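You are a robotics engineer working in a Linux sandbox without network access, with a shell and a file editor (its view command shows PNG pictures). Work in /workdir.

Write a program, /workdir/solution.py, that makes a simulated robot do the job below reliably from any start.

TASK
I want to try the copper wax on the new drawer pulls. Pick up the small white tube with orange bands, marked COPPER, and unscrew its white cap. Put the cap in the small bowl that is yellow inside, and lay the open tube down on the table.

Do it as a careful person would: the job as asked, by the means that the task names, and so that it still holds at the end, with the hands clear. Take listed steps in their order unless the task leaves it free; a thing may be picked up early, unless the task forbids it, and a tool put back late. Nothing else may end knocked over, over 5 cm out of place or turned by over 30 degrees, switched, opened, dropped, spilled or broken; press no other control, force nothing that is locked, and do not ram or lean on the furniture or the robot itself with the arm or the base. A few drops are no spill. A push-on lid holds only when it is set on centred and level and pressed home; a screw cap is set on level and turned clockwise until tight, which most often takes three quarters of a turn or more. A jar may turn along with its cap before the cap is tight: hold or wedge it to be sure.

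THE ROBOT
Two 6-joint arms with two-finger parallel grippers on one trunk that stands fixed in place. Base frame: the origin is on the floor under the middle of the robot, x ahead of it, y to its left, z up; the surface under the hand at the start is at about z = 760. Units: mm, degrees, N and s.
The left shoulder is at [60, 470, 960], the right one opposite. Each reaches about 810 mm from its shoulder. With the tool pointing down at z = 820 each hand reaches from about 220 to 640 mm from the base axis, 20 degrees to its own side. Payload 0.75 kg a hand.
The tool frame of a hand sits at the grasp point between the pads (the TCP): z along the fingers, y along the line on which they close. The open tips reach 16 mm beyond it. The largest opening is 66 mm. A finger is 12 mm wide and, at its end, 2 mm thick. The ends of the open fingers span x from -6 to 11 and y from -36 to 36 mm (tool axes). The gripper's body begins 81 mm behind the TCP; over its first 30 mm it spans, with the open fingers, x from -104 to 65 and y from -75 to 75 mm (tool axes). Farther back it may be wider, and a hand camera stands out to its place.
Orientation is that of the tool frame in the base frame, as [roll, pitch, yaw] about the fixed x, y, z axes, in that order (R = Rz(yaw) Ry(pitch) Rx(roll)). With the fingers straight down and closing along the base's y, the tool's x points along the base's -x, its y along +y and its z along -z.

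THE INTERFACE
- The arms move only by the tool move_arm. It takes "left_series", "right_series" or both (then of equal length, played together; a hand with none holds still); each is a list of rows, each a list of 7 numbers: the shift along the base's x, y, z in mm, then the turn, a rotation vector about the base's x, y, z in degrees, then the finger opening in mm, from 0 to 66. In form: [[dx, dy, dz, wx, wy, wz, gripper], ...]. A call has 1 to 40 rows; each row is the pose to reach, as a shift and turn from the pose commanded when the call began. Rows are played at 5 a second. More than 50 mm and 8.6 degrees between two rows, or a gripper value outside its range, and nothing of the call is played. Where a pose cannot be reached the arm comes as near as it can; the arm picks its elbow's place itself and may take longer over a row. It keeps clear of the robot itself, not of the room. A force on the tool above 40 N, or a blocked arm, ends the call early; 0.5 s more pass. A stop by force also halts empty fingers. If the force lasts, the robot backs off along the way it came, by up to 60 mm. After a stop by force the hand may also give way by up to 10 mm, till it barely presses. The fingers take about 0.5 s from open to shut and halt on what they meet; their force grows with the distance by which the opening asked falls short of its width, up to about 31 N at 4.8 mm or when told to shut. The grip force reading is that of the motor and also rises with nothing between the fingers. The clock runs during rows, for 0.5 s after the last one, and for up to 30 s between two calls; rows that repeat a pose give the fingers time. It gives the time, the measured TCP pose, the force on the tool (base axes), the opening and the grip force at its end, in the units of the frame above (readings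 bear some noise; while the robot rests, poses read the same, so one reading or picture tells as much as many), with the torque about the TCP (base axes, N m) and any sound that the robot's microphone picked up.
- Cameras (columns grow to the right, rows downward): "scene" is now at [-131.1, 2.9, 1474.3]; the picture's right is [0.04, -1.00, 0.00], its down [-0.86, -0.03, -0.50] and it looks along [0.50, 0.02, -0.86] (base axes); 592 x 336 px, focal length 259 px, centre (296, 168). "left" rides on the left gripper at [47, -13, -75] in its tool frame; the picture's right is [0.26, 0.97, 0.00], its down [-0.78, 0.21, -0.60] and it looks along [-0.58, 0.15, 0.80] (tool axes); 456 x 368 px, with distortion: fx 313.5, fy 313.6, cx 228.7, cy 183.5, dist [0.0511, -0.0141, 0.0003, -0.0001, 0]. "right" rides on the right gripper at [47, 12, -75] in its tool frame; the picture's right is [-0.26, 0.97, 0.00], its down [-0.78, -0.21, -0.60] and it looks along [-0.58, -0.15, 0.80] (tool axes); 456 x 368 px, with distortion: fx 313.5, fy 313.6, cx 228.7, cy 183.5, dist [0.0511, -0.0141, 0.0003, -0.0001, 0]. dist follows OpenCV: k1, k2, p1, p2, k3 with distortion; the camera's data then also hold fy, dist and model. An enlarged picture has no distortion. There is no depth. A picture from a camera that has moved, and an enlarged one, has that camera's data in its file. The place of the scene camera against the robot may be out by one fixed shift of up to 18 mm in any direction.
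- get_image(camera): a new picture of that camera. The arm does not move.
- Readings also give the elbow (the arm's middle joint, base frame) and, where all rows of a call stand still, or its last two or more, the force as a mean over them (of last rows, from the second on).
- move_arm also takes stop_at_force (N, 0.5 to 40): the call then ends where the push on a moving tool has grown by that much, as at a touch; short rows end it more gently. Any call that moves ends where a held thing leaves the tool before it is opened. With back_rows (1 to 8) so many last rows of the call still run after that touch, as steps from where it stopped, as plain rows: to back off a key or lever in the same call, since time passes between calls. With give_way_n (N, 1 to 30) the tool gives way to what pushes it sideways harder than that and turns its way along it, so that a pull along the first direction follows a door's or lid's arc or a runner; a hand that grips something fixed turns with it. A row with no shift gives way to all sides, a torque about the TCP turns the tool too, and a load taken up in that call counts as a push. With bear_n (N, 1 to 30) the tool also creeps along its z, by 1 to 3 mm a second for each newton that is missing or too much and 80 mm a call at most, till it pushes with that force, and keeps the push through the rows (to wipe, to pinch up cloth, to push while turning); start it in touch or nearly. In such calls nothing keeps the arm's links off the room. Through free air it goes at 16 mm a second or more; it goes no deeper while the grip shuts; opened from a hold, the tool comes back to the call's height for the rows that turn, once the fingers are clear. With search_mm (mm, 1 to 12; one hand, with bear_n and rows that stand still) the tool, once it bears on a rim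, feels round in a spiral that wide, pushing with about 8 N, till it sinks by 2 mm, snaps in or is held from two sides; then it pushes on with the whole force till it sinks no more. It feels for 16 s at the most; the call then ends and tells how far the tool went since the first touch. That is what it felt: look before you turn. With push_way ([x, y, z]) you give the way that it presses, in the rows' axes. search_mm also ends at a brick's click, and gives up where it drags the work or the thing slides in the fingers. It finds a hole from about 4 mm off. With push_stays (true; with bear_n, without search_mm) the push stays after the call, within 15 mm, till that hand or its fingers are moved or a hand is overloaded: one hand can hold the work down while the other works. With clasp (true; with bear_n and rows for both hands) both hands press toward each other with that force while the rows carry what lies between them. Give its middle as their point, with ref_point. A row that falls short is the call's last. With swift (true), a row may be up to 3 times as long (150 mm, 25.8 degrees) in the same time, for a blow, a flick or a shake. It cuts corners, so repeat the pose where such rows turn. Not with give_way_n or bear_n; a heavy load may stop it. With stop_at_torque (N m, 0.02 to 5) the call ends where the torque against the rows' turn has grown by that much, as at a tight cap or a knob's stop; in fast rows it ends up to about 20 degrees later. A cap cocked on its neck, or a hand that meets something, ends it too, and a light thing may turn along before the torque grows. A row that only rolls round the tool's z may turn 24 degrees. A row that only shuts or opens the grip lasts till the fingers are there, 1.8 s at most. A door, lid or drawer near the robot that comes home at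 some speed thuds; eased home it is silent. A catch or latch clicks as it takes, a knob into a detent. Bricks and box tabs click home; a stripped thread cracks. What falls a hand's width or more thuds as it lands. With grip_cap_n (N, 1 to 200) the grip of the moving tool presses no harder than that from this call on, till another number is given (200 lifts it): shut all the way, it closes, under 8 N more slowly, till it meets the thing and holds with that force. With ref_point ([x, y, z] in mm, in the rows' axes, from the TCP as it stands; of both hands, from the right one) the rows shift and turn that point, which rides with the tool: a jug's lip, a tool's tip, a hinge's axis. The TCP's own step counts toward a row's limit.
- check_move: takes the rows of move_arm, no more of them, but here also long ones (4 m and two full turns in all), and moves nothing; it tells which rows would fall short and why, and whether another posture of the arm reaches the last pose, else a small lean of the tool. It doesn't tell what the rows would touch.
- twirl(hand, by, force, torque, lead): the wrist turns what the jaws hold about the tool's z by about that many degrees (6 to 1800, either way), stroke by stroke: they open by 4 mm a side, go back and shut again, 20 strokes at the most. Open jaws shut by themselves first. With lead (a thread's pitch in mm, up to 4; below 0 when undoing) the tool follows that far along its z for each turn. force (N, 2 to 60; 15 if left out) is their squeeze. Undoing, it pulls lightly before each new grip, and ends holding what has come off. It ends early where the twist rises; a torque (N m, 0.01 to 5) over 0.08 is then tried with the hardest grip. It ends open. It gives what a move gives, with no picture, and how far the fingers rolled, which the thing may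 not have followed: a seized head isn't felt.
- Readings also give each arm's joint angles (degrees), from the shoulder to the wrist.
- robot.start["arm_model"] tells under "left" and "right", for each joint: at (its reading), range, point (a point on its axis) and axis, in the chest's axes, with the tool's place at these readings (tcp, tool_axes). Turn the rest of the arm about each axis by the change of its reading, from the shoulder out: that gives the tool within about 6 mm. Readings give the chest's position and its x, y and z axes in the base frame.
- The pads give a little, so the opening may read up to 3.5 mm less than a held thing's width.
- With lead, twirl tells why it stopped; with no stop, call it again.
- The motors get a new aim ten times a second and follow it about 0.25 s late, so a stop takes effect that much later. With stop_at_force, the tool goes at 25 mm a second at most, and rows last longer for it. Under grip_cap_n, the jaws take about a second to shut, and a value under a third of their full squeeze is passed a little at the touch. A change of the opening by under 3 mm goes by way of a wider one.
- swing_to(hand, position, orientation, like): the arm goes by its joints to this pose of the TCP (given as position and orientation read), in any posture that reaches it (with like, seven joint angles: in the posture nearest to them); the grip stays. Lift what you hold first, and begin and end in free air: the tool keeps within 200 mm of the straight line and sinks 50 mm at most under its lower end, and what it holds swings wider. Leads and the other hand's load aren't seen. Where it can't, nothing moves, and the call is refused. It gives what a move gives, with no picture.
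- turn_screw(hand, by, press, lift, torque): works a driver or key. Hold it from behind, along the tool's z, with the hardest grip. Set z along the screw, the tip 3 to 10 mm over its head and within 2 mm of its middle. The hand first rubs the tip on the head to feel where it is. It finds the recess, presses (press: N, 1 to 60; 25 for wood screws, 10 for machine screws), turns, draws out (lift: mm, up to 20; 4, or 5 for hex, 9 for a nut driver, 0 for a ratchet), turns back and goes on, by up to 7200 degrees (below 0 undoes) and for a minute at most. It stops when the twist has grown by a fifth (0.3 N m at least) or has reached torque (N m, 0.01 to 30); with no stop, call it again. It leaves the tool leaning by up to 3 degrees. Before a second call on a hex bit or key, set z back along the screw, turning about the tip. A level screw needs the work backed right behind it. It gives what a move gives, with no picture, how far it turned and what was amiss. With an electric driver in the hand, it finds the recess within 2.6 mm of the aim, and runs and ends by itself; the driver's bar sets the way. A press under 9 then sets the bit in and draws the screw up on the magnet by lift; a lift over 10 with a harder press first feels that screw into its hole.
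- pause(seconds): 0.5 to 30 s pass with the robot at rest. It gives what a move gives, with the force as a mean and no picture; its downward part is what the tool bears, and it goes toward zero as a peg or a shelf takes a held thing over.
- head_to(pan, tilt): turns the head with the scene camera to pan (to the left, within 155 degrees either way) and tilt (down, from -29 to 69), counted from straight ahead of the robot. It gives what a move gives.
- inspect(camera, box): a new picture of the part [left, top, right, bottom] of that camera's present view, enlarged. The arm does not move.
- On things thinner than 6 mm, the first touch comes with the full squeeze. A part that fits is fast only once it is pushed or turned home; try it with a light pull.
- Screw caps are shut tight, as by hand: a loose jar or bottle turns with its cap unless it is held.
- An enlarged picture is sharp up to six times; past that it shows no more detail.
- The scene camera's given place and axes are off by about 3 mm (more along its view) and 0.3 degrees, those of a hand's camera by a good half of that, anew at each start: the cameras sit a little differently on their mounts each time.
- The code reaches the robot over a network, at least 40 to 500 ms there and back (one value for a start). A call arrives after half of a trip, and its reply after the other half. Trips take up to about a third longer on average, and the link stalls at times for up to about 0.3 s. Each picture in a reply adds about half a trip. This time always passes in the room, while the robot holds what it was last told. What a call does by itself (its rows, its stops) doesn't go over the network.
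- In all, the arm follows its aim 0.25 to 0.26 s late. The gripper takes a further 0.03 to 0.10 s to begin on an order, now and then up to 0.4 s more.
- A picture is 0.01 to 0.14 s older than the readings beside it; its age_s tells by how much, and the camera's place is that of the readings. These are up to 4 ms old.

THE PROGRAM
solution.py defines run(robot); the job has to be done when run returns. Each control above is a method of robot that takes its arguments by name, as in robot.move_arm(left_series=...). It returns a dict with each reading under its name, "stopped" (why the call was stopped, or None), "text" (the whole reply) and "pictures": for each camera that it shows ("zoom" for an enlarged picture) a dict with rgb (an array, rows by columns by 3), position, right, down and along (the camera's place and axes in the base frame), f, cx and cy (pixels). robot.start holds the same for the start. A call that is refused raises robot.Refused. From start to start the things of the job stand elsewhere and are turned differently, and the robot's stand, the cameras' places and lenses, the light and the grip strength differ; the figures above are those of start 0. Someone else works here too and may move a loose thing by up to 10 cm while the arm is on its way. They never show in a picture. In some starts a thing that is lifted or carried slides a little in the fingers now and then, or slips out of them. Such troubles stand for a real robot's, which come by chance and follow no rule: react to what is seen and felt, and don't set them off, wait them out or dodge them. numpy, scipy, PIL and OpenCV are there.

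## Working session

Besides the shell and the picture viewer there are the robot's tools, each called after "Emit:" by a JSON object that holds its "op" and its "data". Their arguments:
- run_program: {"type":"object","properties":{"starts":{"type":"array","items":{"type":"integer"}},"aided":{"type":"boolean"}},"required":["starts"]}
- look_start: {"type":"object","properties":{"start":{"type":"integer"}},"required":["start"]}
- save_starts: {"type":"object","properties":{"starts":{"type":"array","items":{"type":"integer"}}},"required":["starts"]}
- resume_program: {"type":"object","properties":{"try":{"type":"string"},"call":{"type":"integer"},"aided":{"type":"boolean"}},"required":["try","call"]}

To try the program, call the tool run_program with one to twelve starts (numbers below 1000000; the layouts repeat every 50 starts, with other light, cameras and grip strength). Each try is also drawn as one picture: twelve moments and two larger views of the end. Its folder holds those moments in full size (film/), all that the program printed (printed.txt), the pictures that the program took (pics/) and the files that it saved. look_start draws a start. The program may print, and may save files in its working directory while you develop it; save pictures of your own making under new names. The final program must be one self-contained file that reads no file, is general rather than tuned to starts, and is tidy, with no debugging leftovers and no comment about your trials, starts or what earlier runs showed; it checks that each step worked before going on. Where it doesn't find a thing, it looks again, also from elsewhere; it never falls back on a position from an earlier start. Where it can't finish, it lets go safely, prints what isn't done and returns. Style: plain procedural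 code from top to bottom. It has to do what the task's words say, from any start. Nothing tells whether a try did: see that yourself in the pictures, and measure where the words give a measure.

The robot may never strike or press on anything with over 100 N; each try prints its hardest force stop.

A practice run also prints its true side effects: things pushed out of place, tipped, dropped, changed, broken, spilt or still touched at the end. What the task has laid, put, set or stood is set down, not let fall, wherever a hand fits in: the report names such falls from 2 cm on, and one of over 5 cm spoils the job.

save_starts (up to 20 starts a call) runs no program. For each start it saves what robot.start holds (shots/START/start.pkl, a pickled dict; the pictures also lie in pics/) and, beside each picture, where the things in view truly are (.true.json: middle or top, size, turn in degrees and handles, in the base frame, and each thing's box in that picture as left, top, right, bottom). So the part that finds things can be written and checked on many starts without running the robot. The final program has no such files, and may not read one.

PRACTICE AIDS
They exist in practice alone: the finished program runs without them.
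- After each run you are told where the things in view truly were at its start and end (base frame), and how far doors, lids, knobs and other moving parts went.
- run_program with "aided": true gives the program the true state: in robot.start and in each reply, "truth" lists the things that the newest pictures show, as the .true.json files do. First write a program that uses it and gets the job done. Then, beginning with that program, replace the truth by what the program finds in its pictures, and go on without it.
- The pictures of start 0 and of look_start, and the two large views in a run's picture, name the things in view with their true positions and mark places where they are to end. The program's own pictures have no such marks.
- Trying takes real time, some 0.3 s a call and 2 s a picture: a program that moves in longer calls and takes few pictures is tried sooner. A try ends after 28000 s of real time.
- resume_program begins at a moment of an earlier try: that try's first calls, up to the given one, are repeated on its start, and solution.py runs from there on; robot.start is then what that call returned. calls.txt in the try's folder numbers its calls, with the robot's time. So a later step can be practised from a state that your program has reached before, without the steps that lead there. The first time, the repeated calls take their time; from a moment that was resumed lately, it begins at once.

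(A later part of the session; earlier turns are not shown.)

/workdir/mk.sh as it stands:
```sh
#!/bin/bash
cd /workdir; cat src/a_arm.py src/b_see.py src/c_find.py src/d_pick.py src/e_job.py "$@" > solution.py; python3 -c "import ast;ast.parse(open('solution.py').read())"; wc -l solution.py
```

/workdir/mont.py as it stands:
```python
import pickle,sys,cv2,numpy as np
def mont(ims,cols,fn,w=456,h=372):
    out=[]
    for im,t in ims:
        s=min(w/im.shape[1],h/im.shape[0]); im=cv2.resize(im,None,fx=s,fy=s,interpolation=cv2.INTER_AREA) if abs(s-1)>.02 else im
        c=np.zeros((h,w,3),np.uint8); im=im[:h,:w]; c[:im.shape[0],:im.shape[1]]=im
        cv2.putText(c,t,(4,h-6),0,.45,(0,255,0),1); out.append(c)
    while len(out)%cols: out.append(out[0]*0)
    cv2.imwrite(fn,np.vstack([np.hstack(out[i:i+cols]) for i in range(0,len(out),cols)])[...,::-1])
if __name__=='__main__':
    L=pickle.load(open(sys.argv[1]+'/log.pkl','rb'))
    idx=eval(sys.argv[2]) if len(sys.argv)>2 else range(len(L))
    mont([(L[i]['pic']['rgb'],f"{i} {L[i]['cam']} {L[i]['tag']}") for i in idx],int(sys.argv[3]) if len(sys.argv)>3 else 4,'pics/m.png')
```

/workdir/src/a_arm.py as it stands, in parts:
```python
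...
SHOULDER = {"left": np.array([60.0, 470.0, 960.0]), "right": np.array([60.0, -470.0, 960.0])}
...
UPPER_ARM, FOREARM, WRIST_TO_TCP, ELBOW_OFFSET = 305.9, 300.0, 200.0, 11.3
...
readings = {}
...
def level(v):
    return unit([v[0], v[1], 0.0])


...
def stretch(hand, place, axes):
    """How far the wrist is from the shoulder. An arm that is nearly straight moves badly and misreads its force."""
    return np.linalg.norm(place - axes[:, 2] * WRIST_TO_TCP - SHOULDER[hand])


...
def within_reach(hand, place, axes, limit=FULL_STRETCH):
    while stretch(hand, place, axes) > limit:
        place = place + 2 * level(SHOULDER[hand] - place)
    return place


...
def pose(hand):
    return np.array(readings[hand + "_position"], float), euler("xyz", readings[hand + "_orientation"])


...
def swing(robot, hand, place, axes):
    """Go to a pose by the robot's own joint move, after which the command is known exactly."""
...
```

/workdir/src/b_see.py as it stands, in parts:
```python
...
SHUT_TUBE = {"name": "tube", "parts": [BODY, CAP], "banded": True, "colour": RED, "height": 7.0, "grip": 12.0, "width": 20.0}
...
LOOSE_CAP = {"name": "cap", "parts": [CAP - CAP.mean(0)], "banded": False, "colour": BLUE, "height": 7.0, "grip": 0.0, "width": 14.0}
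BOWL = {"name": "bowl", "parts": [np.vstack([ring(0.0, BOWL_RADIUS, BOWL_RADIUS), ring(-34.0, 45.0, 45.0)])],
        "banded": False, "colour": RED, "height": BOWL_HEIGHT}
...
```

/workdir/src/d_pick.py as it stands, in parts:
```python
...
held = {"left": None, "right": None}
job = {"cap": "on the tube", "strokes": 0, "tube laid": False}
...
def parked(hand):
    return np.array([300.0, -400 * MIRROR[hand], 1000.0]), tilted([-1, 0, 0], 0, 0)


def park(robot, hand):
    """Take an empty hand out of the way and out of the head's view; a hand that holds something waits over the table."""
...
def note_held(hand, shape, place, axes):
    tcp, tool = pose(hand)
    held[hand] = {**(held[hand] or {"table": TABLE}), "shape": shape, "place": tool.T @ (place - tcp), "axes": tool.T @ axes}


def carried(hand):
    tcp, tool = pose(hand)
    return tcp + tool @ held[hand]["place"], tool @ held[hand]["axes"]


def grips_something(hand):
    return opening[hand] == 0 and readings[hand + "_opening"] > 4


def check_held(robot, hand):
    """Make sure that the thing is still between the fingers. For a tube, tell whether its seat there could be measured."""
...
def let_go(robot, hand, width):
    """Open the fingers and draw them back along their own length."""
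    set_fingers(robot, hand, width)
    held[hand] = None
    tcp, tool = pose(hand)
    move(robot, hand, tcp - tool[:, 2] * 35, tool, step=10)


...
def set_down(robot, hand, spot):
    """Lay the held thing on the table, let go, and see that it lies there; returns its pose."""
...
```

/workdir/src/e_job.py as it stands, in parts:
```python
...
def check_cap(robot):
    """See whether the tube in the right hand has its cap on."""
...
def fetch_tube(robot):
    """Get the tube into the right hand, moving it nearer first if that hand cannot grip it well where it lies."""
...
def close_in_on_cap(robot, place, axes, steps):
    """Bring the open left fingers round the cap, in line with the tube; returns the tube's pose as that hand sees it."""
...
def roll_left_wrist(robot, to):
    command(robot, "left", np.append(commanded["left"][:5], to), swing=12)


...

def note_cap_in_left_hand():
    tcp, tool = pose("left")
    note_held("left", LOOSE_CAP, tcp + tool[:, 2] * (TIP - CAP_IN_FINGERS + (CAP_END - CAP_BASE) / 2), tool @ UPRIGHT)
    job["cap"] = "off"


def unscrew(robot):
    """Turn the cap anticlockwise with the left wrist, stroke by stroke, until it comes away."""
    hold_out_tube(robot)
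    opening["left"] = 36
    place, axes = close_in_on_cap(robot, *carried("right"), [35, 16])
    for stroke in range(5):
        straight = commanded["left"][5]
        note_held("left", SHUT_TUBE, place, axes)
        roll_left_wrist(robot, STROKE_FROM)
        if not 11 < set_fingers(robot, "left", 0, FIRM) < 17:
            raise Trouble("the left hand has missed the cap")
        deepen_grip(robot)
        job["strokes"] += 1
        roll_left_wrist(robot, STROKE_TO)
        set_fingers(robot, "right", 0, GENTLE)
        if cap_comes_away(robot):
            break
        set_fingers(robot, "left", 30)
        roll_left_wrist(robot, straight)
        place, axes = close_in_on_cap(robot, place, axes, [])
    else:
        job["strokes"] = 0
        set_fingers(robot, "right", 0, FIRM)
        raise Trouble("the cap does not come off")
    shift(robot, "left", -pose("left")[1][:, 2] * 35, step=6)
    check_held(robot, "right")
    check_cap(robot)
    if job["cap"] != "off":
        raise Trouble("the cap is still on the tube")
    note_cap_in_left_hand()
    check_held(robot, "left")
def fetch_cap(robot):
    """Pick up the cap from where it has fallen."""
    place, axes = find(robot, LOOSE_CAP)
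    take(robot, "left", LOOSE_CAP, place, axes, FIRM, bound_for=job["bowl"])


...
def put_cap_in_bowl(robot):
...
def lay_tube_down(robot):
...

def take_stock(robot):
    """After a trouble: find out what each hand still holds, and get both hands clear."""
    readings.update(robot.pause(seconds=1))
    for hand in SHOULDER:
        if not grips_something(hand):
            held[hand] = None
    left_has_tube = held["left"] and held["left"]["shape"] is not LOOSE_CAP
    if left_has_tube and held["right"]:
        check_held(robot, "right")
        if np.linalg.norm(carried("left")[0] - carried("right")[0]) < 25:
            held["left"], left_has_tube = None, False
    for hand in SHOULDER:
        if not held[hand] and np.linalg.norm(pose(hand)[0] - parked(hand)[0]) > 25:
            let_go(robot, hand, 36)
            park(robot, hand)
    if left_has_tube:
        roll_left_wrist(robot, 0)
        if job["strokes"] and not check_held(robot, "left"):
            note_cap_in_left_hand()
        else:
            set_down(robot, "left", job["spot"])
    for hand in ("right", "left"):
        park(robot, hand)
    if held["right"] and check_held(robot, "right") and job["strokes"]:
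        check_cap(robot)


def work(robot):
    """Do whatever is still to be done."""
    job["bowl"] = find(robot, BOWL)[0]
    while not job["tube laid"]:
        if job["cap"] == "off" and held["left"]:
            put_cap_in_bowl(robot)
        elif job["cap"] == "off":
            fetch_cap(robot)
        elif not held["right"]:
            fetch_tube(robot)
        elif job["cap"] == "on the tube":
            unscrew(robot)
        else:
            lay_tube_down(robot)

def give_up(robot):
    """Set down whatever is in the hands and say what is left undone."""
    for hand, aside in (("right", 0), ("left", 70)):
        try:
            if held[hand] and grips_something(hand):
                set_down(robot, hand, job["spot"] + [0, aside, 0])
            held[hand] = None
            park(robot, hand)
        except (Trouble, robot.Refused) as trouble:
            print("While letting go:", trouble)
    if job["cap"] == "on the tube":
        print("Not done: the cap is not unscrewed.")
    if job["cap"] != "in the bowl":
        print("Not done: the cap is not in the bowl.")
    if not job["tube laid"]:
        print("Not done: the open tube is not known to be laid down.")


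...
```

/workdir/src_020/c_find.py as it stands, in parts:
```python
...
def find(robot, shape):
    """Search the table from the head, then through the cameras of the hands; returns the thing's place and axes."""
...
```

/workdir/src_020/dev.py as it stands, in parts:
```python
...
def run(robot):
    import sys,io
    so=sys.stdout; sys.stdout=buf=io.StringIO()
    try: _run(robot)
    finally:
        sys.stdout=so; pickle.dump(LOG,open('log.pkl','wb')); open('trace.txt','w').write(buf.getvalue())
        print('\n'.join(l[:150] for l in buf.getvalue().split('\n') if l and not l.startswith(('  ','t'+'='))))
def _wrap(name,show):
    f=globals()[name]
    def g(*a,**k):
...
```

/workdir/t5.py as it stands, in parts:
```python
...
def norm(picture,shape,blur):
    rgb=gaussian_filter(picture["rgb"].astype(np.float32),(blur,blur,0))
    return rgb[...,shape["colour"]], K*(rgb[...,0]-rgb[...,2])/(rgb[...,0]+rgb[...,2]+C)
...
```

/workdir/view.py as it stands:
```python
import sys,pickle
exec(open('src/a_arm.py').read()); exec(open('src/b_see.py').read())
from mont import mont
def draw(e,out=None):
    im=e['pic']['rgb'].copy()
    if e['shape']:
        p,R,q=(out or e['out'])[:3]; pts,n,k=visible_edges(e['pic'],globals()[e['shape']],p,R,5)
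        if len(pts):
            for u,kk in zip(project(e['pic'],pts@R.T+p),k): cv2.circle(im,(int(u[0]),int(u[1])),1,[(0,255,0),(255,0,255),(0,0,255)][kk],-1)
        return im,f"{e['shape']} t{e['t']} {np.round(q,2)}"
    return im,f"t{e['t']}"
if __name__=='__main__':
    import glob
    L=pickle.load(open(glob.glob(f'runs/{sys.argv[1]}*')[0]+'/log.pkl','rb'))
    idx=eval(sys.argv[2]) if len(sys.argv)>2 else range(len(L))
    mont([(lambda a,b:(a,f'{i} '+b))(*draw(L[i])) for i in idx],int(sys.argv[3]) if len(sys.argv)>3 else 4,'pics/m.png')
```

```bash
cd /workdir && cat > ed.py <<'EOF'
def sub(path, old, new):
    s=open(path).read(); assert s.count(old)==1, (path, old, s.count(old))
    open(path,'w').write(s.replace(old,new))
A,B,C,D,E=['/workdir/src/'+f for f in ('a_arm.py','b_see.py','c_find.py','d_pick.py','e_job.py')]
EOF
python3 - <<'EOF'
from ed import *
sub(A,'''    while stretch(hand, place, axes) > limit:
        place = place + 2 * level(SHOULDER[hand] - place)
    return place
''','''    """The place, drawn level towards the shoulder as far as the limit on the stretch asks."""
    wrist = place - axes[:, 2] * WRIST_TO_TCP - SHOULDER[hand]
    return place - level(wrist) * max(0.0, np.hypot(*wrist[:2]) + 0.1 - np.sqrt(limit ** 2 - wrist[2] ** 2))
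''')
sub(E,'''        note_held("left", SHUT_TUBE, place, axes)
        roll_left''','''        was_place, was_axes = carried("right")
        note_held("left", SHUT_TUBE, place, axes)
        roll_left''')
sub(E,'''        roll_left_wrist(robot, straight)
        place, axes = close_in_on_cap(robot, place, axes, [])
''','''        roll_left_wrist(robot, straight)
        check_held(robot, "right")
        now_place, now_axes = carried("right")
        place, axes = close_in_on_cap(robot, place + now_place - was_place, now_axes @ was_axes.T @ axes, [])
''')
s=open(E).read()
a=s.index('def take_stock'); b=s.index('def give_up')
s=s[:a]+'''def take_stock(robot):
    """After a trouble: find out what each hand still holds, and get both hands clear."""
    readings.update(robot.pause(seconds=1))
    for hand in SHOULDER:
        if not grips_something(hand):
            held[hand] = None
    if held["right"] and left_has_tube():
        check_held(robot, "right")
        if np.linalg.norm(carried("left")[0] - carried("right")[0]) < 22:
            held["left"] = None
        else:
            note_cap_in_left_hand()
    for hand in SHOULDER:
        if not held[hand]:
            if pose(hand)[0][2] < 960:
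                let_go(robot, hand, 36)
            park(robot, hand)
            swing(robot, hand, *parked(hand))
    if left_has_tube():
        roll_left_wrist(robot, 0)
        if check_held(robot, "left") or not job["strokes"]:
            set_down(robot, "left", job["spot"])
        else:
            note_cap_in_left_hand()
    for hand in ("right", "left"):
        park(robot, hand)
    if held["right"] and check_held(robot, "right") and job["strokes"]:
        check_cap(robot)


def work(robot):
    """Do whatever is still to be done."""
    job["bowl"] = find(robot, BOWL)[0]
    while not job["tube laid"]:
        if held["left"]:
            put_cap_in_bowl(robot)
        elif not held["right"]:
            fetch_tube(robot)
        elif job["cap"] == "on the tube":
            unscrew(robot)
        elif job["cap"] == "off":
            fetch_cap(robot)
        else:
            lay_tube_down(robot)


'''+s[b:]
open(E,'w').write(s)
sub(E,'''def note_cap_in_left_hand():''','''def left_has_tube():
    return held["left"] and held["left"]["shape"] is not LOOSE_CAP


def note_cap_in_left_hand():''')
sub(E,'''    for hand in SHOULDER:
        swing(robot, hand, *parked(hand))
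    for attempt in range(12):
        try:
            if attempt:
                take_stock(robot)
''','''    for attempt in range(25):
        try:
            if len(commanded) < len(SHOULDER):
                for hand in SHOULDER:
                    swing(robot, hand, *parked(hand))
            else:
                take_stock(robot)
''')
EOF
./mk.sh src/dev.py
```

```text
1056 solution.py
```

Emit:
{"op": "run_program", "data": {"starts": [12,13,14,15,16,17,18,19,20,21,22,23]}}

```text
start 12: the program ran to its end; ended at 656 s after 485 calls; force stops 0; side effects: none; picture: runs/024_start12/film.png
truly, at the start (base frame, mm): copper wax tube middle [412.0, 27.0, 767.0], turned -135.0 degrees; small bowl middle [458.0, 248.0, 783.0], turned -27.0 degrees; tube cap middle [385.0, 53.0, 772.0], turned -135.0 degrees; empty sleeve middle [560.0, -228.0, 761.0]; pull sleeve middle [620.0, -43.0, 770.0]; wrapped cup pull middle [622.0, -54.0, 772.0], turned 100.0 degrees; pull sleeve middle [627.0, 132.0, 770.0]; wrapped cup pull middle [630.0, 143.0, 772.0], turned -110.0 degrees; cup pull middle [620.0, 268.0, 771.0], turned 10.0 degrees
truly, at the end (base frame, mm): copper wax tube middle [403.0, 121.0, 767.0], turned 19.0 degrees; small bowl middle [462.0, 333.0, 783.0], turned -29.0 degrees; tube cap middle [390.0, 156.0, 770.0], turned 19.0 degrees; empty sleeve middle [560.0, -228.0, 761.0]; cross screwdriver middle [600.0, -550.0, 775.0], turned -80.0 degrees; cup pull middle [620.0, 268.0, 771.0], turned 10.0 degrees
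Trouble: the tube is not in the left hand
Trouble: the left hand does not see the tube where it should be
Trouble: the left hand does not see the tube where it should be
Trouble: the left hand does not see the tube where it should be
Trouble: the left hand does not see the tube where it should be
Trouble: the left hand does not see the tube where it should be
Trouble: the left hand does not see the tube where it should be
Trouble: the left hand does not see the tube where it should be
Trouble: the left hand does not see the tube where it should be
Trouble: the left hand does not see the tube where it should be
Trouble: the left hand does not see the tube where it should be
Trouble: the left hand does not see the tube where it should be
Trouble: the left hand does not see the tube where it should be
Trouble: the left hand does not see the tube where it should be
Trouble: the left hand does not see the tube where it should be
Trouble: the left hand does not see the tube where it should be
Trouble: the left hand does not see the tube where it should be
Trouble: the left hand does not see the tube where it should be
Trouble: the left hand does not see the tube where it should be
Trouble: the left hand does not see the tube where it should be
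Trouble: the left hand does not see the tube where it should be
Trouble: the left hand does not see the tube where it should be
Trouble: the left hand does not see the tube where it should be
Trouble: the left hand does not see the tube where it should be
Trouble: the left hand does not see the tube where it should be
Not done: the cap is not unscrewed.
Not done: the cap is not in the bowl.
Not done: the open tube is not known to be laid down.

start 13: the program ran to its end; ended at 257 s after 137 calls; force stops 0; side effects: none; picture: runs/024_start13/film.png
truly, at the start (base frame, mm): copper wax tube middle [462.0, 27.0, 767.0], turned -135.0 degrees; small bowl middle [522.0, 168.0, 783.0], turned -82.0 degrees; tube cap middle [435.0, 53.0, 772.0], turned -135.0 degrees; empty sleeve middle [610.0, -228.0, 761.0]; pull sleeve middle [670.0, -43.0, 770.0]; wrapped cup pull middle [672.0, -54.0, 772.0], turned 100.0 degrees
truly, at the end (base frame, mm): copper wax tube middle [420.0, -58.0, 767.0], turned -149.0 degrees; small bowl middle [525.0, 166.0, 783.0], turned -82.0 degrees; tube cap middle [520.0, 168.0, 774.0], turned -32.0 degrees; empty sleeve middle [610.0, -228.0, 761.0]; cross screwdriver middle [650.0, -550.0, 775.0], turned -80.0 degrees
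Done: the cap is in the bowl and the open tube lies on the table.

start 14: the program ran to its end; ended at 160 s after 108 calls; force stops 0; side effects: none; picture: runs/024_start14/film.png
truly, at the start (base frame, mm): copper wax tube middle [412.0, -23.0, 767.0], turned -135.0 degrees; small bowl middle [335.0, 258.0, 783.0], turned -66.0 degrees; tube cap middle [385.0, 3.0, 772.0], turned -135.0 degrees; pull sleeve middle [627.0, 82.0, 770.0]; wrapped cup pull middle [630.0, 93.0, 772.0], turned -110.0 degrees; cup pull middle [620.0, 218.0, 771.0], turned 10.0 degrees; empty sleeve middle [560.0, -278.0, 761.0]; pull sleeve middle [620.0, -93.0, 770.0]; wrapped cup pull middle [622.0, -104.0, 772.0], turned 100.0 degrees
truly, at the end (base frame, mm): copper wax tube middle [422.0, -61.0, 767.0], turned -147.0 degrees; small bowl middle [335.0, 258.0, 783.0], turned -66.0 degrees; tube cap middle [332.0, 255.0, 774.0], turned -33.0 degrees; empty sleeve middle [560.0, -278.0, 761.0]; cross screwdriver middle [600.0, -600.0, 775.0], turned -80.0 degrees; cup pull middle [620.0, 218.0, 771.0], turned 10.0 degrees
Done: the cap is in the bowl and the open tube lies on the table.

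start 15: the program ran to its end; ended at 598 s after 470 calls; force stops 0; side effects: none; picture: runs/024_start15/film.png
truly, at the start (base frame, mm): copper wax tube middle [512.0, -73.0, 767.0], turned -135.0 degrees; small bowl middle [550.0, 158.0, 783.0], turned -22.0 degrees; empty sleeve middle [660.0, -328.0, 761.0]; pull sleeve middle [727.0, 32.0, 770.0]; wrapped cup pull middle [730.0, 43.0, 772.0], turned -110.0 degrees; cup pull middle [720.0, 168.0, 771.0], turned 10.0 degrees
truly, at the end (base frame, mm): copper wax tube middle [512.0, -73.0, 767.0], turned -135.0 degrees; small bowl middle [550.0, 158.0, 783.0], turned -22.0 degrees; empty sleeve middle [660.0, -328.0, 761.0]
Trouble: the right hand does not see the tube where it should be
Trouble: the right hand does not see the tube where it should be
Trouble: the right hand does not see the tube where it should be
Trouble: the right hand does not see the tube where it should be
Trouble: the right hand does not see the tube where it should be
Trouble: the right hand does not see the tube where it should be
Trouble: the right hand does not see the tube where it should be
Trouble: the right hand does not see the tube where it should be
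Trouble: the right hand does not see the tube where it should be
Trouble: the right hand does not see the tube where it should be
Trouble: the right hand does not see the tube where it should be
Trouble: the right hand does not see the tube where it should be
Trouble: the right hand does not see the tube where it should be
Trouble: the right hand does not see the tube where it should be
Trouble: the right hand does not see the tube where it should be
Trouble: the right hand does not see the tube where it should be
Trouble: the right hand does not see the tube where it should be
Trouble: the right hand does not see the tube where it should be
Trouble: the right hand does not see the tube where it should be
Trouble: the right hand does not see the tube where it should be
Trouble: the right hand does not see the tube where it should be
Trouble: the right hand does not see the tube where it should be
Trouble: the right hand does not see the tube where it should be
Trouble: the right hand does not see the tube where it should be
Trouble: the right hand does not see the tube where it should be
Not done: the cap is not unscrewed.
Not done: the cap is not in the bowl.
Not done: the open tube is not known to be laid down.

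start 16: the program ran to its end; ended at 184 s after 114 calls; force stops 0; side effects: none; picture: runs/024_start16/film.png
truly, at the start (base frame, mm): copper wax tube middle [462.0, -73.0, 767.0], turned -135.0 degrees; small bowl middle [524.0, 136.0, 783.0], turned -165.0 degrees; empty sleeve middle [610.0, -328.0, 761.0]; tube cap middle [435.0, -47.0, 772.0], turned -135.0 degrees; wrapped cup pull middle [672.0, -154.0, 772.0], turned 100.0 degrees; pull sleeve middle [669.0, -143.0, 770.0]; pull sleeve middle [782.0, -300.0, 770.0]; cup pull middle [670.0, 168.0, 771.0], turned 10.0 degrees; wrapped cup pull middle [793.0, -297.0, 772.0], turned -165.0 degrees; wrapped cup pull middle [680.0, 43.0, 772.0], turned -110.0 degrees; pull sleeve middle [677.0, 32.0, 770.0]; machine screw middle [747.0, -481.0, 763.0], turned -20.0 degrees
truly, at the end (base frame, mm): copper wax tube middle [428.0, -63.0, 767.0], turned -149.0 degrees; small bowl middle [524.0, 136.0, 783.0], turned -165.0 degrees; empty sleeve middle [610.0, -328.0, 761.0]; tube cap middle [529.0, 134.0, 774.0], turned -85.0 degrees
Done: the cap is in the bowl and the open tube lies on the table.

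start 17: the program ran to its end; ended at 194 s after 109 calls; force stops 0; side effects: none; picture: runs/024_start17/film.png
truly, at the start (base frame, mm): copper wax tube middle [412.0, -23.0, 767.0], turned -135.0 degrees; small bowl middle [329.0, 112.0, 783.0], turned 112.0 degrees; tube cap middle [385.0, 3.0, 772.0], turned -135.0 degrees; empty sleeve middle [560.0, -278.0, 761.0]; pull sleeve middle [620.0, -93.0, 770.0]; wrapped cup pull middle [622.0, -104.0, 772.0], turned 100.0 degrees; pull sleeve middle [627.0, 82.0, 770.0]; wrapped cup pull middle [630.0, 93.0, 772.0], turned -110.0 degrees; cup pull middle [620.0, 218.0, 771.0], turned 10.0 degrees; pull sleeve middle [732.0, -250.0, 770.0]; wrapped cup pull middle [743.0, -247.0, 772.0], turned -165.0 degrees
truly, at the end (base frame, mm): copper wax tube middle [418.0, -57.0, 767.0], turned -147.0 degrees; small bowl middle [329.0, 112.0, 783.0], turned 112.0 degrees; tube cap middle [331.0, 113.0, 774.0], turned -55.0 degrees; empty sleeve middle [560.0, -278.0, 761.0]; cross screwdriver middle [600.0, -600.0, 775.0], turned -80.0 degrees; cup pull middle [620.0, 218.0, 771.0], turned 10.0 degrees
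Done: the cap is in the bowl and the open tube lies on the table.

start 18: the program ran to its end; ended at 801 s after 470 calls; force stops 0; side effects: none; picture: runs/024_start18/film.png
truly, at the start (base frame, mm): copper wax tube middle [462.0, -23.0, 767.0], turned -135.0 degrees; small bowl middle [454.0, 208.0, 783.0], turned -106.0 degrees; tube cap middle [435.0, 3.0, 772.0], turned -135.0 degrees; empty sleeve middle [610.0, -278.0, 761.0]; pull sleeve middle [670.0, -93.0, 770.0]; wrapped cup pull middle [672.0, -104.0, 772.0], turned 100.0 degrees; pull sleeve middle [677.0, 82.0, 770.0]; wrapped cup pull middle [680.0, 93.0, 772.0], turned -110.0 degrees; cup pull middle [670.0, 218.0, 771.0], turned 10.0 degrees
truly, at the end (base frame, mm): copper wax tube middle [462.0, -23.0, 767.0], turned -135.0 degrees; small bowl middle [454.0, 208.0, 783.0], turned -106.0 degrees; empty sleeve middle [610.0, -278.0, 761.0]
Trouble: the right hand does not see the tube where it should be
Trouble: the right hand does not see the tube where it should be
Trouble: the right hand does not see the tube where it should be
Trouble: the right hand does not see the tube where it should be
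Trouble: the right hand does not see the tube where it should be
Trouble: the right hand does not see the tube where it should be
Trouble: the right hand does not see the tube where it should be
Trouble: the right hand does not see the tube where it should be
Trouble: the right hand does not see the tube where it should be
Trouble: the right hand does not see the tube where it should be
Trouble: the right hand does not see the tube where it should be
Trouble: the right hand does not see the tube where it should be
Trouble: the right hand does not see the tube where it should be
Trouble: the right hand does not see the tube where it should be
Trouble: the right hand does not see the tube where it should be
Trouble: the right hand does not see the tube where it should be
Trouble: the right hand does not see the tube where it should be
Trouble: the right hand does not see the tube where it should be
Trouble: the right hand does not see the tube where it should be
Trouble: the right hand does not see the tube where it should be
Trouble: the right hand does not see the tube where it should be
Trouble: the right hand does not see the tube where it should be
Trouble: the right hand does not see the tube where it should be
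Trouble: the right hand does not see the tube where it should be
Trouble: the right hand does not see the tube where it should be
Not done: the cap is not unscrewed.
Not done: the cap is not in the bowl.
Not done: the open tube is not known to be laid down.

start 19: the program ran to its end; ended at 205 s after 138 calls; force stops 0; side effects: none; picture: runs/024_start19/film.png
truly, at the start (base frame, mm): copper wax tube middle [462.0, 27.0, 767.0], turned -135.0 degrees; small bowl middle [519.0, 174.0, 783.0], turned 24.0 degrees; tube cap middle [435.0, 53.0, 772.0], turned -135.0 degrees; empty sleeve middle [610.0, -228.0, 761.0]; wrapped cup pull middle [680.0, 143.0, 772.0], turned -110.0 degrees; pull sleeve middle [677.0, 132.0, 770.0]; cup pull middle [669.0, 268.0, 771.0], turned 10.0 degrees; pull sleeve middle [670.0, -43.0, 770.0]; wrapped cup pull middle [672.0, -54.0, 772.0], turned 100.0 degrees
truly, at the end (base frame, mm): copper wax tube middle [422.0, -57.0, 767.0], turned -145.0 degrees; small bowl middle [519.0, 174.0, 783.0], turned 24.0 degrees; tube cap middle [523.0, 178.0, 774.0], turned -5.0 degrees; empty sleeve middle [610.0, -228.0, 761.0]; cross screwdriver middle [650.0, -550.0, 775.0], turned -80.0 degrees
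Done: the cap is in the bowl and the open tube lies on the table.

start 20: the program ran to its end; ended at 208 s after 139 calls; force stops 0; side effects: none; picture: runs/024_start20/film.png
truly, at the start (base frame, mm): copper wax tube middle [462.0, -23.0, 767.0], turned -135.0 degrees; small bowl middle [521.0, 245.0, 783.0], turned -150.0 degrees; tube cap middle [435.0, 3.0, 772.0], turned -135.0 degrees; empty sleeve middle [610.0, -278.0, 761.0]; pull sleeve middle [677.0, 82.0, 770.0]; wrapped cup pull middle [680.0, 93.0, 772.0], turned -110.0 degrees; cup pull middle [670.0, 218.0, 771.0], turned 10.0 degrees; pull sleeve middle [670.0, -93.0, 770.0]; wrapped cup pull middle [672.0, -104.0, 772.0], turned 100.0 degrees
truly, at the end (base frame, mm): copper wax tube middle [420.0, -58.0, 767.0], turned -144.0 degrees; small bowl middle [521.0, 245.0, 783.0], turned -150.0 degrees; tube cap middle [520.0, 248.0, 774.0], turned -16.0 degrees; empty sleeve middle [610.0, -278.0, 761.0]
Done: the cap is in the bowl and the open tube lies on the table.

start 21: the program ran to its end; ended at 2599 s after 1883 calls; force stops 0; side effects: none; picture: runs/024_start21/film.png
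truly, at the start (base frame, mm): copper wax tube middle [512.0, -23.0, 767.0], turned -135.0 degrees; small bowl middle [527.0, 188.0, 783.0], turned 165.0 degrees; tube cap middle [485.0, 3.0, 772.0], turned -135.0 degrees; empty sleeve middle [660.0, -278.0, 761.0]; pull sleeve middle [720.0, -93.0, 770.0]; wrapped cup pull middle [722.0, -104.0, 772.0], turned 100.0 degrees
truly, at the end (base frame, mm): copper wax tube middle [512.0, -23.0, 767.0], turned -135.0 degrees; small bowl middle [527.0, 188.0, 783.0], turned 165.0 degrees; empty sleeve middle [660.0, -278.0, 761.0]
Trouble: the left hand does not settle on the tube
Trouble: the left hand does not settle on the tube
Trouble: the left hand does not settle on the tube
Trouble: the left hand does not settle on the tube
Trouble: the left hand does not settle on the tube
Trouble: the left hand does not settle on the tube
Trouble: the left hand does not settle on the tube
Trouble: the left hand does not settle on the tube
Trouble: the left hand does not settle on the tube
Trouble: the left hand does not settle on the tube
Trouble: the left hand does not settle on the tube
Trouble: the left hand does not settle on the tube
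Trouble: the left hand does not settle on the tube
Trouble: the left hand does not settle on the tube
Trouble: the left hand does not settle on the tube
Trouble: the left hand does not settle on the tube
Trouble: the left hand does not settle on the tube
Trouble: the left hand does not settle on the tube
Trouble: the left hand does not settle on the tube
Trouble: the left hand does not settle on the tube
Trouble: the left hand does not settle on the tube
Trouble: the left hand does not settle on the tube
Trouble: the left hand does not settle on the tube
Trouble: the left hand does not settle on the tube
Trouble: the left hand does not settle on the tube
Not done: the cap is not unscrewed.
Not done: the cap is not in the bowl.
Not done: the open tube is not known to be laid down.

start 22: the program ran to its end; ended at 227 s after 136 calls; force stops 0; side effects: none; picture: runs/024_start22/film.png
truly, at the start (base frame, mm): copper wax tube middle [462.0, -23.0, 767.0], turned -135.0 degrees; small bowl middle [444.0, 206.0, 783.0], turned 67.0 degrees; tube cap middle [435.0, 3.0, 772.0], turned -135.0 degrees; empty sleeve middle [610.0, -278.0, 761.0]; pull sleeve middle [677.0, 82.0, 770.0]; wrapped cup pull middle [680.0, 93.0, 772.0], turned -110.0 degrees; pull sleeve middle [670.0, -93.0, 770.0]; wrapped cup pull middle [672.0, -104.0, 772.0], turned 100.0 degrees; cup pull middle [670.0, 218.0, 771.0], turned 10.0 degrees
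truly, at the end (base frame, mm): copper wax tube middle [425.0, -57.0, 767.0], turned -149.0 degrees; small bowl middle [444.0, 206.0, 783.0], turned 67.0 degrees; tube cap middle [448.0, 205.0, 774.0], turned -29.0 degrees; empty sleeve middle [610.0, -278.0, 761.0]
Done: the cap is in the bowl and the open tube lies on the table.

start 23: the program ran to its end; ended at 195 s after 109 calls; force stops 0; side effects: none; picture: runs/024_start23/film.png
truly, at the start (base frame, mm): copper wax tube middle [462.0, -73.0, 767.0], turned -135.0 degrees; small bowl middle [397.0, 243.0, 783.0], turned 115.0 degrees; empty sleeve middle [610.0, -328.0, 761.0]; tube cap middle [435.0, -47.0, 772.0], turned -135.0 degrees; wrapped cup pull middle [672.0, -154.0, 772.0], turned 100.0 degrees; pull sleeve middle [669.0, -143.0, 770.0]; pull sleeve middle [782.0, -300.0, 770.0]; wrapped cup pull middle [793.0, -297.0, 772.0], turned -165.0 degrees; machine screw middle [747.0, -481.0, 763.0], turned -20.0 degrees; machine screw middle [748.0, -514.0, 763.0], turned 8.0 degrees; machine screw middle [760.0, -497.0, 763.0], turned -6.0 degrees; pull sleeve middle [677.0, 32.0, 770.0]; wrapped cup pull middle [680.0, 43.0, 772.0], turned -110.0 degrees; cup pull middle [670.0, 168.0, 771.0], turned 10.0 degrees; machine screw middle [759.0, -528.0, 763.0], turned 22.0 degrees; cross screwdriver middle [650.0, -650.0, 775.0], turned -80.0 degrees
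truly, at the end (base frame, mm): copper wax tube middle [420.0, -57.0, 767.0], turned -153.0 degrees; small bowl middle [397.0, 243.0, 783.0], turned 115.0 degrees; tube cap middle [400.0, 244.0, 774.0], turned -42.0 degrees; empty sleeve middle [610.0, -328.0, 761.0]
Done: the cap is in the bowl and the open tube lies on the table.
```

```bash
cd /workdir && python3 - <<'EOF'
from ed import *
sub('/workdir/src/dev.py',"""print('\\n'.join(l[:150] for l in buf.getvalue().split('\\n') if l and not l.startswith(('  ','t'+'='))))""",
"""import itertools; print('\\n'.join('%s x%d'%(k,len(list(g))) for k,g in itertools.groupby(l.replace('; the commanded pose is now the measured one','')[:120] for l in buf.getvalue().split('\\n') if l and not l.startswith(('  ','t'+'=')))))""")
EOF
for s in 15 18 21; do echo == $s; head -$([ $s = 21 ] && echo 30 || echo 12) runs/024_start$s/trace.txt | cut -c1-170; done; echo == 12; head -42 runs/024_start12/trace.txt | cut -c1-170
```

```text
== 15
  see 0 BOWL [526.1 153.4 816.9] ax [ -1.  -0. 100.] d [-6.8 -7.8 11.9] q [83.  0.  0.] 0.2s
  see 1 SHUT_TUBE [490.8 -74.4 776.1] ax [-70.  71.  11.] d [-7.7  3.2  9.1] q [100. 100.  96.] 0.8s
    free_spot [420.6 -59.4 760. ]
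    plan_grip ('right', 6.5, (0, 12, 0))
    plan_grip ('right', 6.5, (0, 12, 0))
t=16 right [462. -73. 868.] err [ 0.7 -0.4  1.2] [ 0.1 -0.2 -0. ] F [-21.5, -17.8, -1.5] open 35.8 0.0 calls 1
  see 2 SHUT_TUBE [506.6 -67.3 776.4] ax [-68.  71.  19.] d [7.9 8.  9.4] q [ 33. 100.  23.] 0.5s
Trouble: the right hand does not see the tube where it should be
   STOCK t 16.3 on the tube {'left': None, 'right': None}
    set_fingers ('right', 36, None, 35.8, 0.0)
t=23 right [468. -78. 904.] err [0.8 0.8 0.1] [ 0.1 -0.2 -0.1] F [4.3, 4.5, -4.3] open 35.8 0.0 calls 1
t=28 right [ 300. -400. 1000.] err [-0.5 -0.6 -0.1] [ 0.1 -0.1  0.1] F [11.3, 2.6, 3.5] open 35.8 0.0 calls 1
== 18
  see 0 BOWL [438.  198.2 811.8] ax [ -1.  -1. 100.] d [-0.1 -8.1  6.8] q [85.  0.  0.] 0.5s
  see 1 SHUT_TUBE [447.1 -29.2 772.4] ax [-70.  70.  11.] d [-4.3  1.3  5.4] q [100. 100. 100.] 1.8s
    free_spot [420.6 -59.4 760. ]
    plan_grip ('right', 5.7, (0, 12, 0))
    plan_grip ('right', 5.7, (0, 12, 0))
t=20 right [418. -27. 868.] err [ 0.2 -0.2  0. ] [0.1 0.1 0.1] F [-14.4, -17.3, -0.4] open 35.7 0.1 calls 1
  see 2 SHUT_TUBE [463.3 -26.5 770.7] ax [-68.  72.  11.] d [11.9  3.   3.7] q [ 54. 100.  38.] 0.5s
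Trouble: the right hand does not see the tube where it should be
   STOCK t 20.2 on the tube {'left': None, 'right': None}
    set_fingers ('right', 36, None, 35.7, 0.0)
t=30 right [424. -32. 902.] err [-0.2 -0.4 -3.8] [-0.3  0.1 -0. ] F [-2.7, -1.2, -8.9] open 35.7 0.1 calls 1
t=35 right [ 300. -400. 1000.] err [0.9 0.3 0.7] [-0.  -0.3 -0.2] F [12.4, 3.4, 4.6] open 35.7 0.1 calls 1
== 21
  see 0 BOWL [512.6 181.7 815.9] ax [ -1.  -1. 100.] d [-12.7  -6.9  10.9] q [85.  0.  0.] 0.2s
  see 1 SHUT_TUBE [501.4 -26.  774.2] ax [-70.  70.  11.] d [-5.4  1.8  7.2] q [100. 100. 100.] 0.8s
    free_spot [420.6 -59.4 760. ]
    plan_grip ('right', 27.1, (0, 12, -10))
    plan_grip ('left', 7.0, (0, -28, 0))
    plan_grip ('right', 26.8, (0, 0, -10))
    plan_grip ('left', 7.0, (0, -28, 0))
t=18 left [446.  35. 837.] err [-1.4  0.9  1.9] [ 0.1 -0.2 -0.2] F [-10.8, 13.1, 1.2] open 36.1 0.1 calls 1
  see 2 SHUT_TUBE [508.2 -26.  764.3] ax [-67.  73.  12.] d [ 0.5  0.3 -2.7] q [ 99. 100.  79.] 0.7s
    plan_grip ('left', 7.0, (0, -28, 0))
t=22 left [474.  10. 803.] err [-0.6 -0.6  0.1] [ 0.1  0.2 -0.1] F [-4.4, 2.9, -1.9] open 36.1 0.0 calls 2
  see 3 SHUT_TUBE [508.7 -25.9 763.5] ax [-67.  73.  12.] d [ 0.5  0.2 -0.9] q [ 95. 100.  79.] 0.7s
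t=26 left [489.  -5. 784.] err [-0.7 -0.1  1.1] [-0.2  0.2  0.1] F [1.5, -1.8, -0.4] open 36.1 0.0 calls 2
  see 4 SHUT_TUBE [509.3 -25.8 763.1] ax [-68.  73.  12.] d [ 0.6  0.1 -0.4] q [96. 91. 85.] 1.7s
t=35 left [498. -14. 774.] err [ 1.6 -1.4  5.6] [-0.5 -0.   0.2] F [-10.3, 10.5, 0.1] open 35.7 0.1 calls 6
  see 5 SHUT_TUBE [509.5 -25.5 763.2] ax [-68.  73.  12.] d [0.2 0.3 0.1] q [100.  87.  93.] 0.7s
t=44 left [498. -13. 774.] err [ 2.5 -2.3  5.8] [-0.5 -0.2  0.2] F [-6.4, 7.8, 1.5] open 35.6 0.0 calls 6
  see 6 SHUT_TUBE [509.4 -25.2 763.2] ax [-68.  73.  12.] d [-0.   0.3 -0. ] q [99. 86. 93.] 1.1s
t=53 left [498. -13. 774.] err [ 1.3 -1.3  4. ] [-0.6 -0.1  0.2] F [-5.7, 5.9, 0.4] open 35.9 0.2 calls 6
  see 7 SHUT_TUBE [509.4 -25.5 763.3] ax [-68.  73.  12.] d [-0.  -0.3  0.1] q [97. 88. 87.] 0.7s
t=62 left [498. -13. 774.] err [ 1.4 -1.2  4. ] [-0.5 -0.1  0.5] F [-6.7, 6.9, 0.6] open 35.9 0.0 calls 6
  see 8 SHUT_TUBE [509.5 -25.3 763.3] ax [-68.  73.  12.] d [0.1 0.2 0. ] q [100.  88.  86.] 0.6s
t=71 left [498. -13. 774.] err [ 1.2 -1.1  3.8] [-0.3 -0.1  0.1] F [-4.3, 6.0, 1.5] open 35.8 0.0 calls 6
  see 9 SHUT_TUBE [509.5 -25.4 763.1] ax [-68.  73.  12.] d [ 0.1 -0.1 -0.2] q [100.  88.  86.] 0.7s
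t=80 left [498. -13. 774.] err [ 1.4 -1.   3.9] [-0.1 -0.   0.3] F [10.1, -11.0, 2.2] open 35.8 0.1 calls 6
  see 10 SHUT_TUBE [509.7 -25.6 763.2] ax [-68.  73.  12.] d [ 0.1 -0.2  0. ] q [99. 88. 90.] 0.8s
t=89 left [498. -13. 774.] err [ 1.  -0.9  3.8] [-0.2 -0.4 -0. ] F [11.6, -13.1, 2.0] open 35.9 0.2 calls 6
  see 11 SHUT_TUBE [509.7 -25.6 763.1] ax [-68.  73.  12.] d [ 0.  -0.  -0.1] q [99. 88. 87.] 1.9s
Trouble: the left hand does not settle on the tube
   STOCK t 88.7 on the tube {'left': None, 'right': None}
== 12
  see 0 BOWL [437.2 247.7 818.2] ax [ -1.  -0. 100.] d [ 1.3 -5.3 13.2] q [85.  0.  0.] 0.2s
  see 1 SHUT_TUBE [395.6  30.3 777.5] ax [-70.  70.  10.] d [-8.7  1.2 10.5] q [ 99. 100.  89.] 0.8s
    free_spot [420.6 -59.4 760. ]
    plan_grip ('right', 11.0, (0, 12, -2))
    plan_grip ('left', 5.0, (0, -20, 0))
    plan_grip ('right', 14.0, (0, 12, -2))
    plan_grip ('left', 5.0, (0, -20, 0))
t=18 left [349.  85. 846.] err [-0.4  1.9  1.3] [ 0.2 -0.1  0.1] F [-7.4, 11.2, 2.8] open 35.8 0.0 calls 1
  see 2 SHUT_TUBE [410.5  42.8 764.7] ax [-71.  68.  17.] d [ 7.3 12.  -2.3] q [100. 100.  57.] 0.6s
    plan_grip ('left', 5.0, (0, -20, 0))
t=21 left [379.  73. 808.] err [-0.5 -0.1 -0.3] [-0.2  0.1 -0. ] F [-0.1, -1.7, 0.2] open 35.8 0.0 calls 2
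  see 3 SHUT_TUBE [411.6  40.7 765.3] ax [-71.  68.  17.] d [ 1.1 -2.1  0.6] q [100. 100.  53.] 2.0s
t=26 left [393.  59. 788.] err [-0.2  0.1 -0.5] [ 0.   0.3 -0. ] F [-4.7, 6.1, -1.6] open 35.8 0.0 calls 3
  see 4 SHUT_TUBE [413.5  38.5 764.4] ax [-71.  68.  16.] d [ 1.8 -2.2 -0.9] q [99. 98. 96.] 1.6s
t=31 left [403.  49. 775.] err [-0.3 -1.4  0. ] [-0.1  0.1  0.1] F [-4.3, 5.8, 0.6] open 35.8 0.1 calls 3
  see 5 SHUT_TUBE [413.5  38.3 765.1] ax [-71.  68.  16.] d [ 0.  -0.3  0.6] q [99. 96. 94.] 0.8s
t=33 left [403.  49. 774.] err [ 0.7 -2.   1.9] [-0.3 -0.2  0.1] F [-0.5, 1.6, 1.6] open 35.8 0.1 calls 1
    set_fingers ('left', 0, 200.0, 19.6, 27.8)
  see 6 SHUT_TUBE [413.2  36.8 764.6] ax [-73.  67.  15.] d [-0.3 -1.4 -0.5] q [62. 83. 88.] 1.9s
    check_held True left [-9.3 -0.3 15.3] [ 87.3  -1.8 -48.8] [  1.8 -99.7   6.9]
   !! None ['heard: thud']
t=38 left [403.  47. 850.] err [-1.6 -0.1 -0.7] [ 0.1  0.3 -0.1] F [1.4, -2.2, -8.7] open 0.0 21.6 calls 1
Trouble: the tube is not in the left hand
   STOCK t 38.3 on the tube {'left': 'tube', 'right': None}
    set_fingers ('left', 36, None, 35.9, 0.0)
t=45 left [394.  55. 884.] err [ 0.6 -0.9 -1.7] [-0.1 -0.2  0. ] F [11.7, -14.4, -4.5] open 35.9 0.1 calls 1
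t=50 left [ 300.  400. 1000.] err [ 0.7 -1.9  2.4] [-0.2 -0.1  0.1] F [11.7, -5.0, 1.5] open 35.9 0.0 calls 1
  see 9 BOWL [437.2 247.7 818.2] ax [ -1.  -0. 100.] d [ 1.3 -5.3 13.2] q [85.  0.  0.] 0.2s
  see 10 SHUT_TUBE [380.9 121.7 785.6] ax [-33.  94.   5.] d [-13.7  -1.6  18.6] q [ 99. 100.  89.] 1.4s
    free_spot [420.6 -59.4 760. ]
    plan_grip ('right', inf, None)
    plan_grip ('left', 5.0, (0, -20, 0))
    plan_grip ('right', 37.6, (180, -36, 10))
    plan_grip ('left', 5.0, (0, -20, 0))
t=64 left [369. 197. 846.] err [-0.1 -1.   1.5] [-0.1 -0.   0. ] F [-7.4, 7.0, 3.9] open 35.9 0.0 calls 1
  see 11 SHUT_TUBE [397.2 132.1 768.1] ax [-34.  93.  11.] d [3.  7.2 1.1] q [100. 100.  34.] 0.8s
Trouble: the left hand does not see the tube where it should be
   STOCK t 64.2 on the tube {'left': None, 'right': None}
    set_fingers ('left', 36, None, 35.9, 0.0)
t=71 left [365. 207. 881.] err [-0.8 -0.4 -0.5] [ 0.3  0.  -0.3] F [11.1, -9.1, -5.0] open 35.9 0.0 calls 1
t=75 left [ 300.  400. 1000.] err [-0.2 -0.6  1. ] [-0.1  0.  -0.3] F [9.9, -4.4, -0.3] open 35.9 0.1 calls 1
  see 14 BOWL [441.9 331.3 817.7] ax [ -1.  -0. 100.] d [ 1.2 -8.2 12.7] q [84.  0.  0.] 0.1s
```

```bash
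cd /workdir && cat > v2.py <<'EOF'
import sys,glob
exec(open('view.py').read().split("if __name__")[0])
items=[]
for spec in sys.argv[1:]:
    run,idx=spec.split(':')
    L=pickle.load(open(glob.glob(f'runs/{run}')[0]+'/log.pkl','rb'))
    for i in eval('['+idx+']'):
        if L[i]['shape']=='TUBE_BODY': L[i]['shape']='SHUT_TUBE'
        a,b=draw(L[i]); items.append((a,f'{run[-7:]} {i} '+b))
mont(items,4 if len(items)>6 else 3,'pics/m.png')
EOF
python3 v2.py 024_start15:2 024_start18:2 024_start21:6 024_start12:2,6,11
```

```text
(no output)
```

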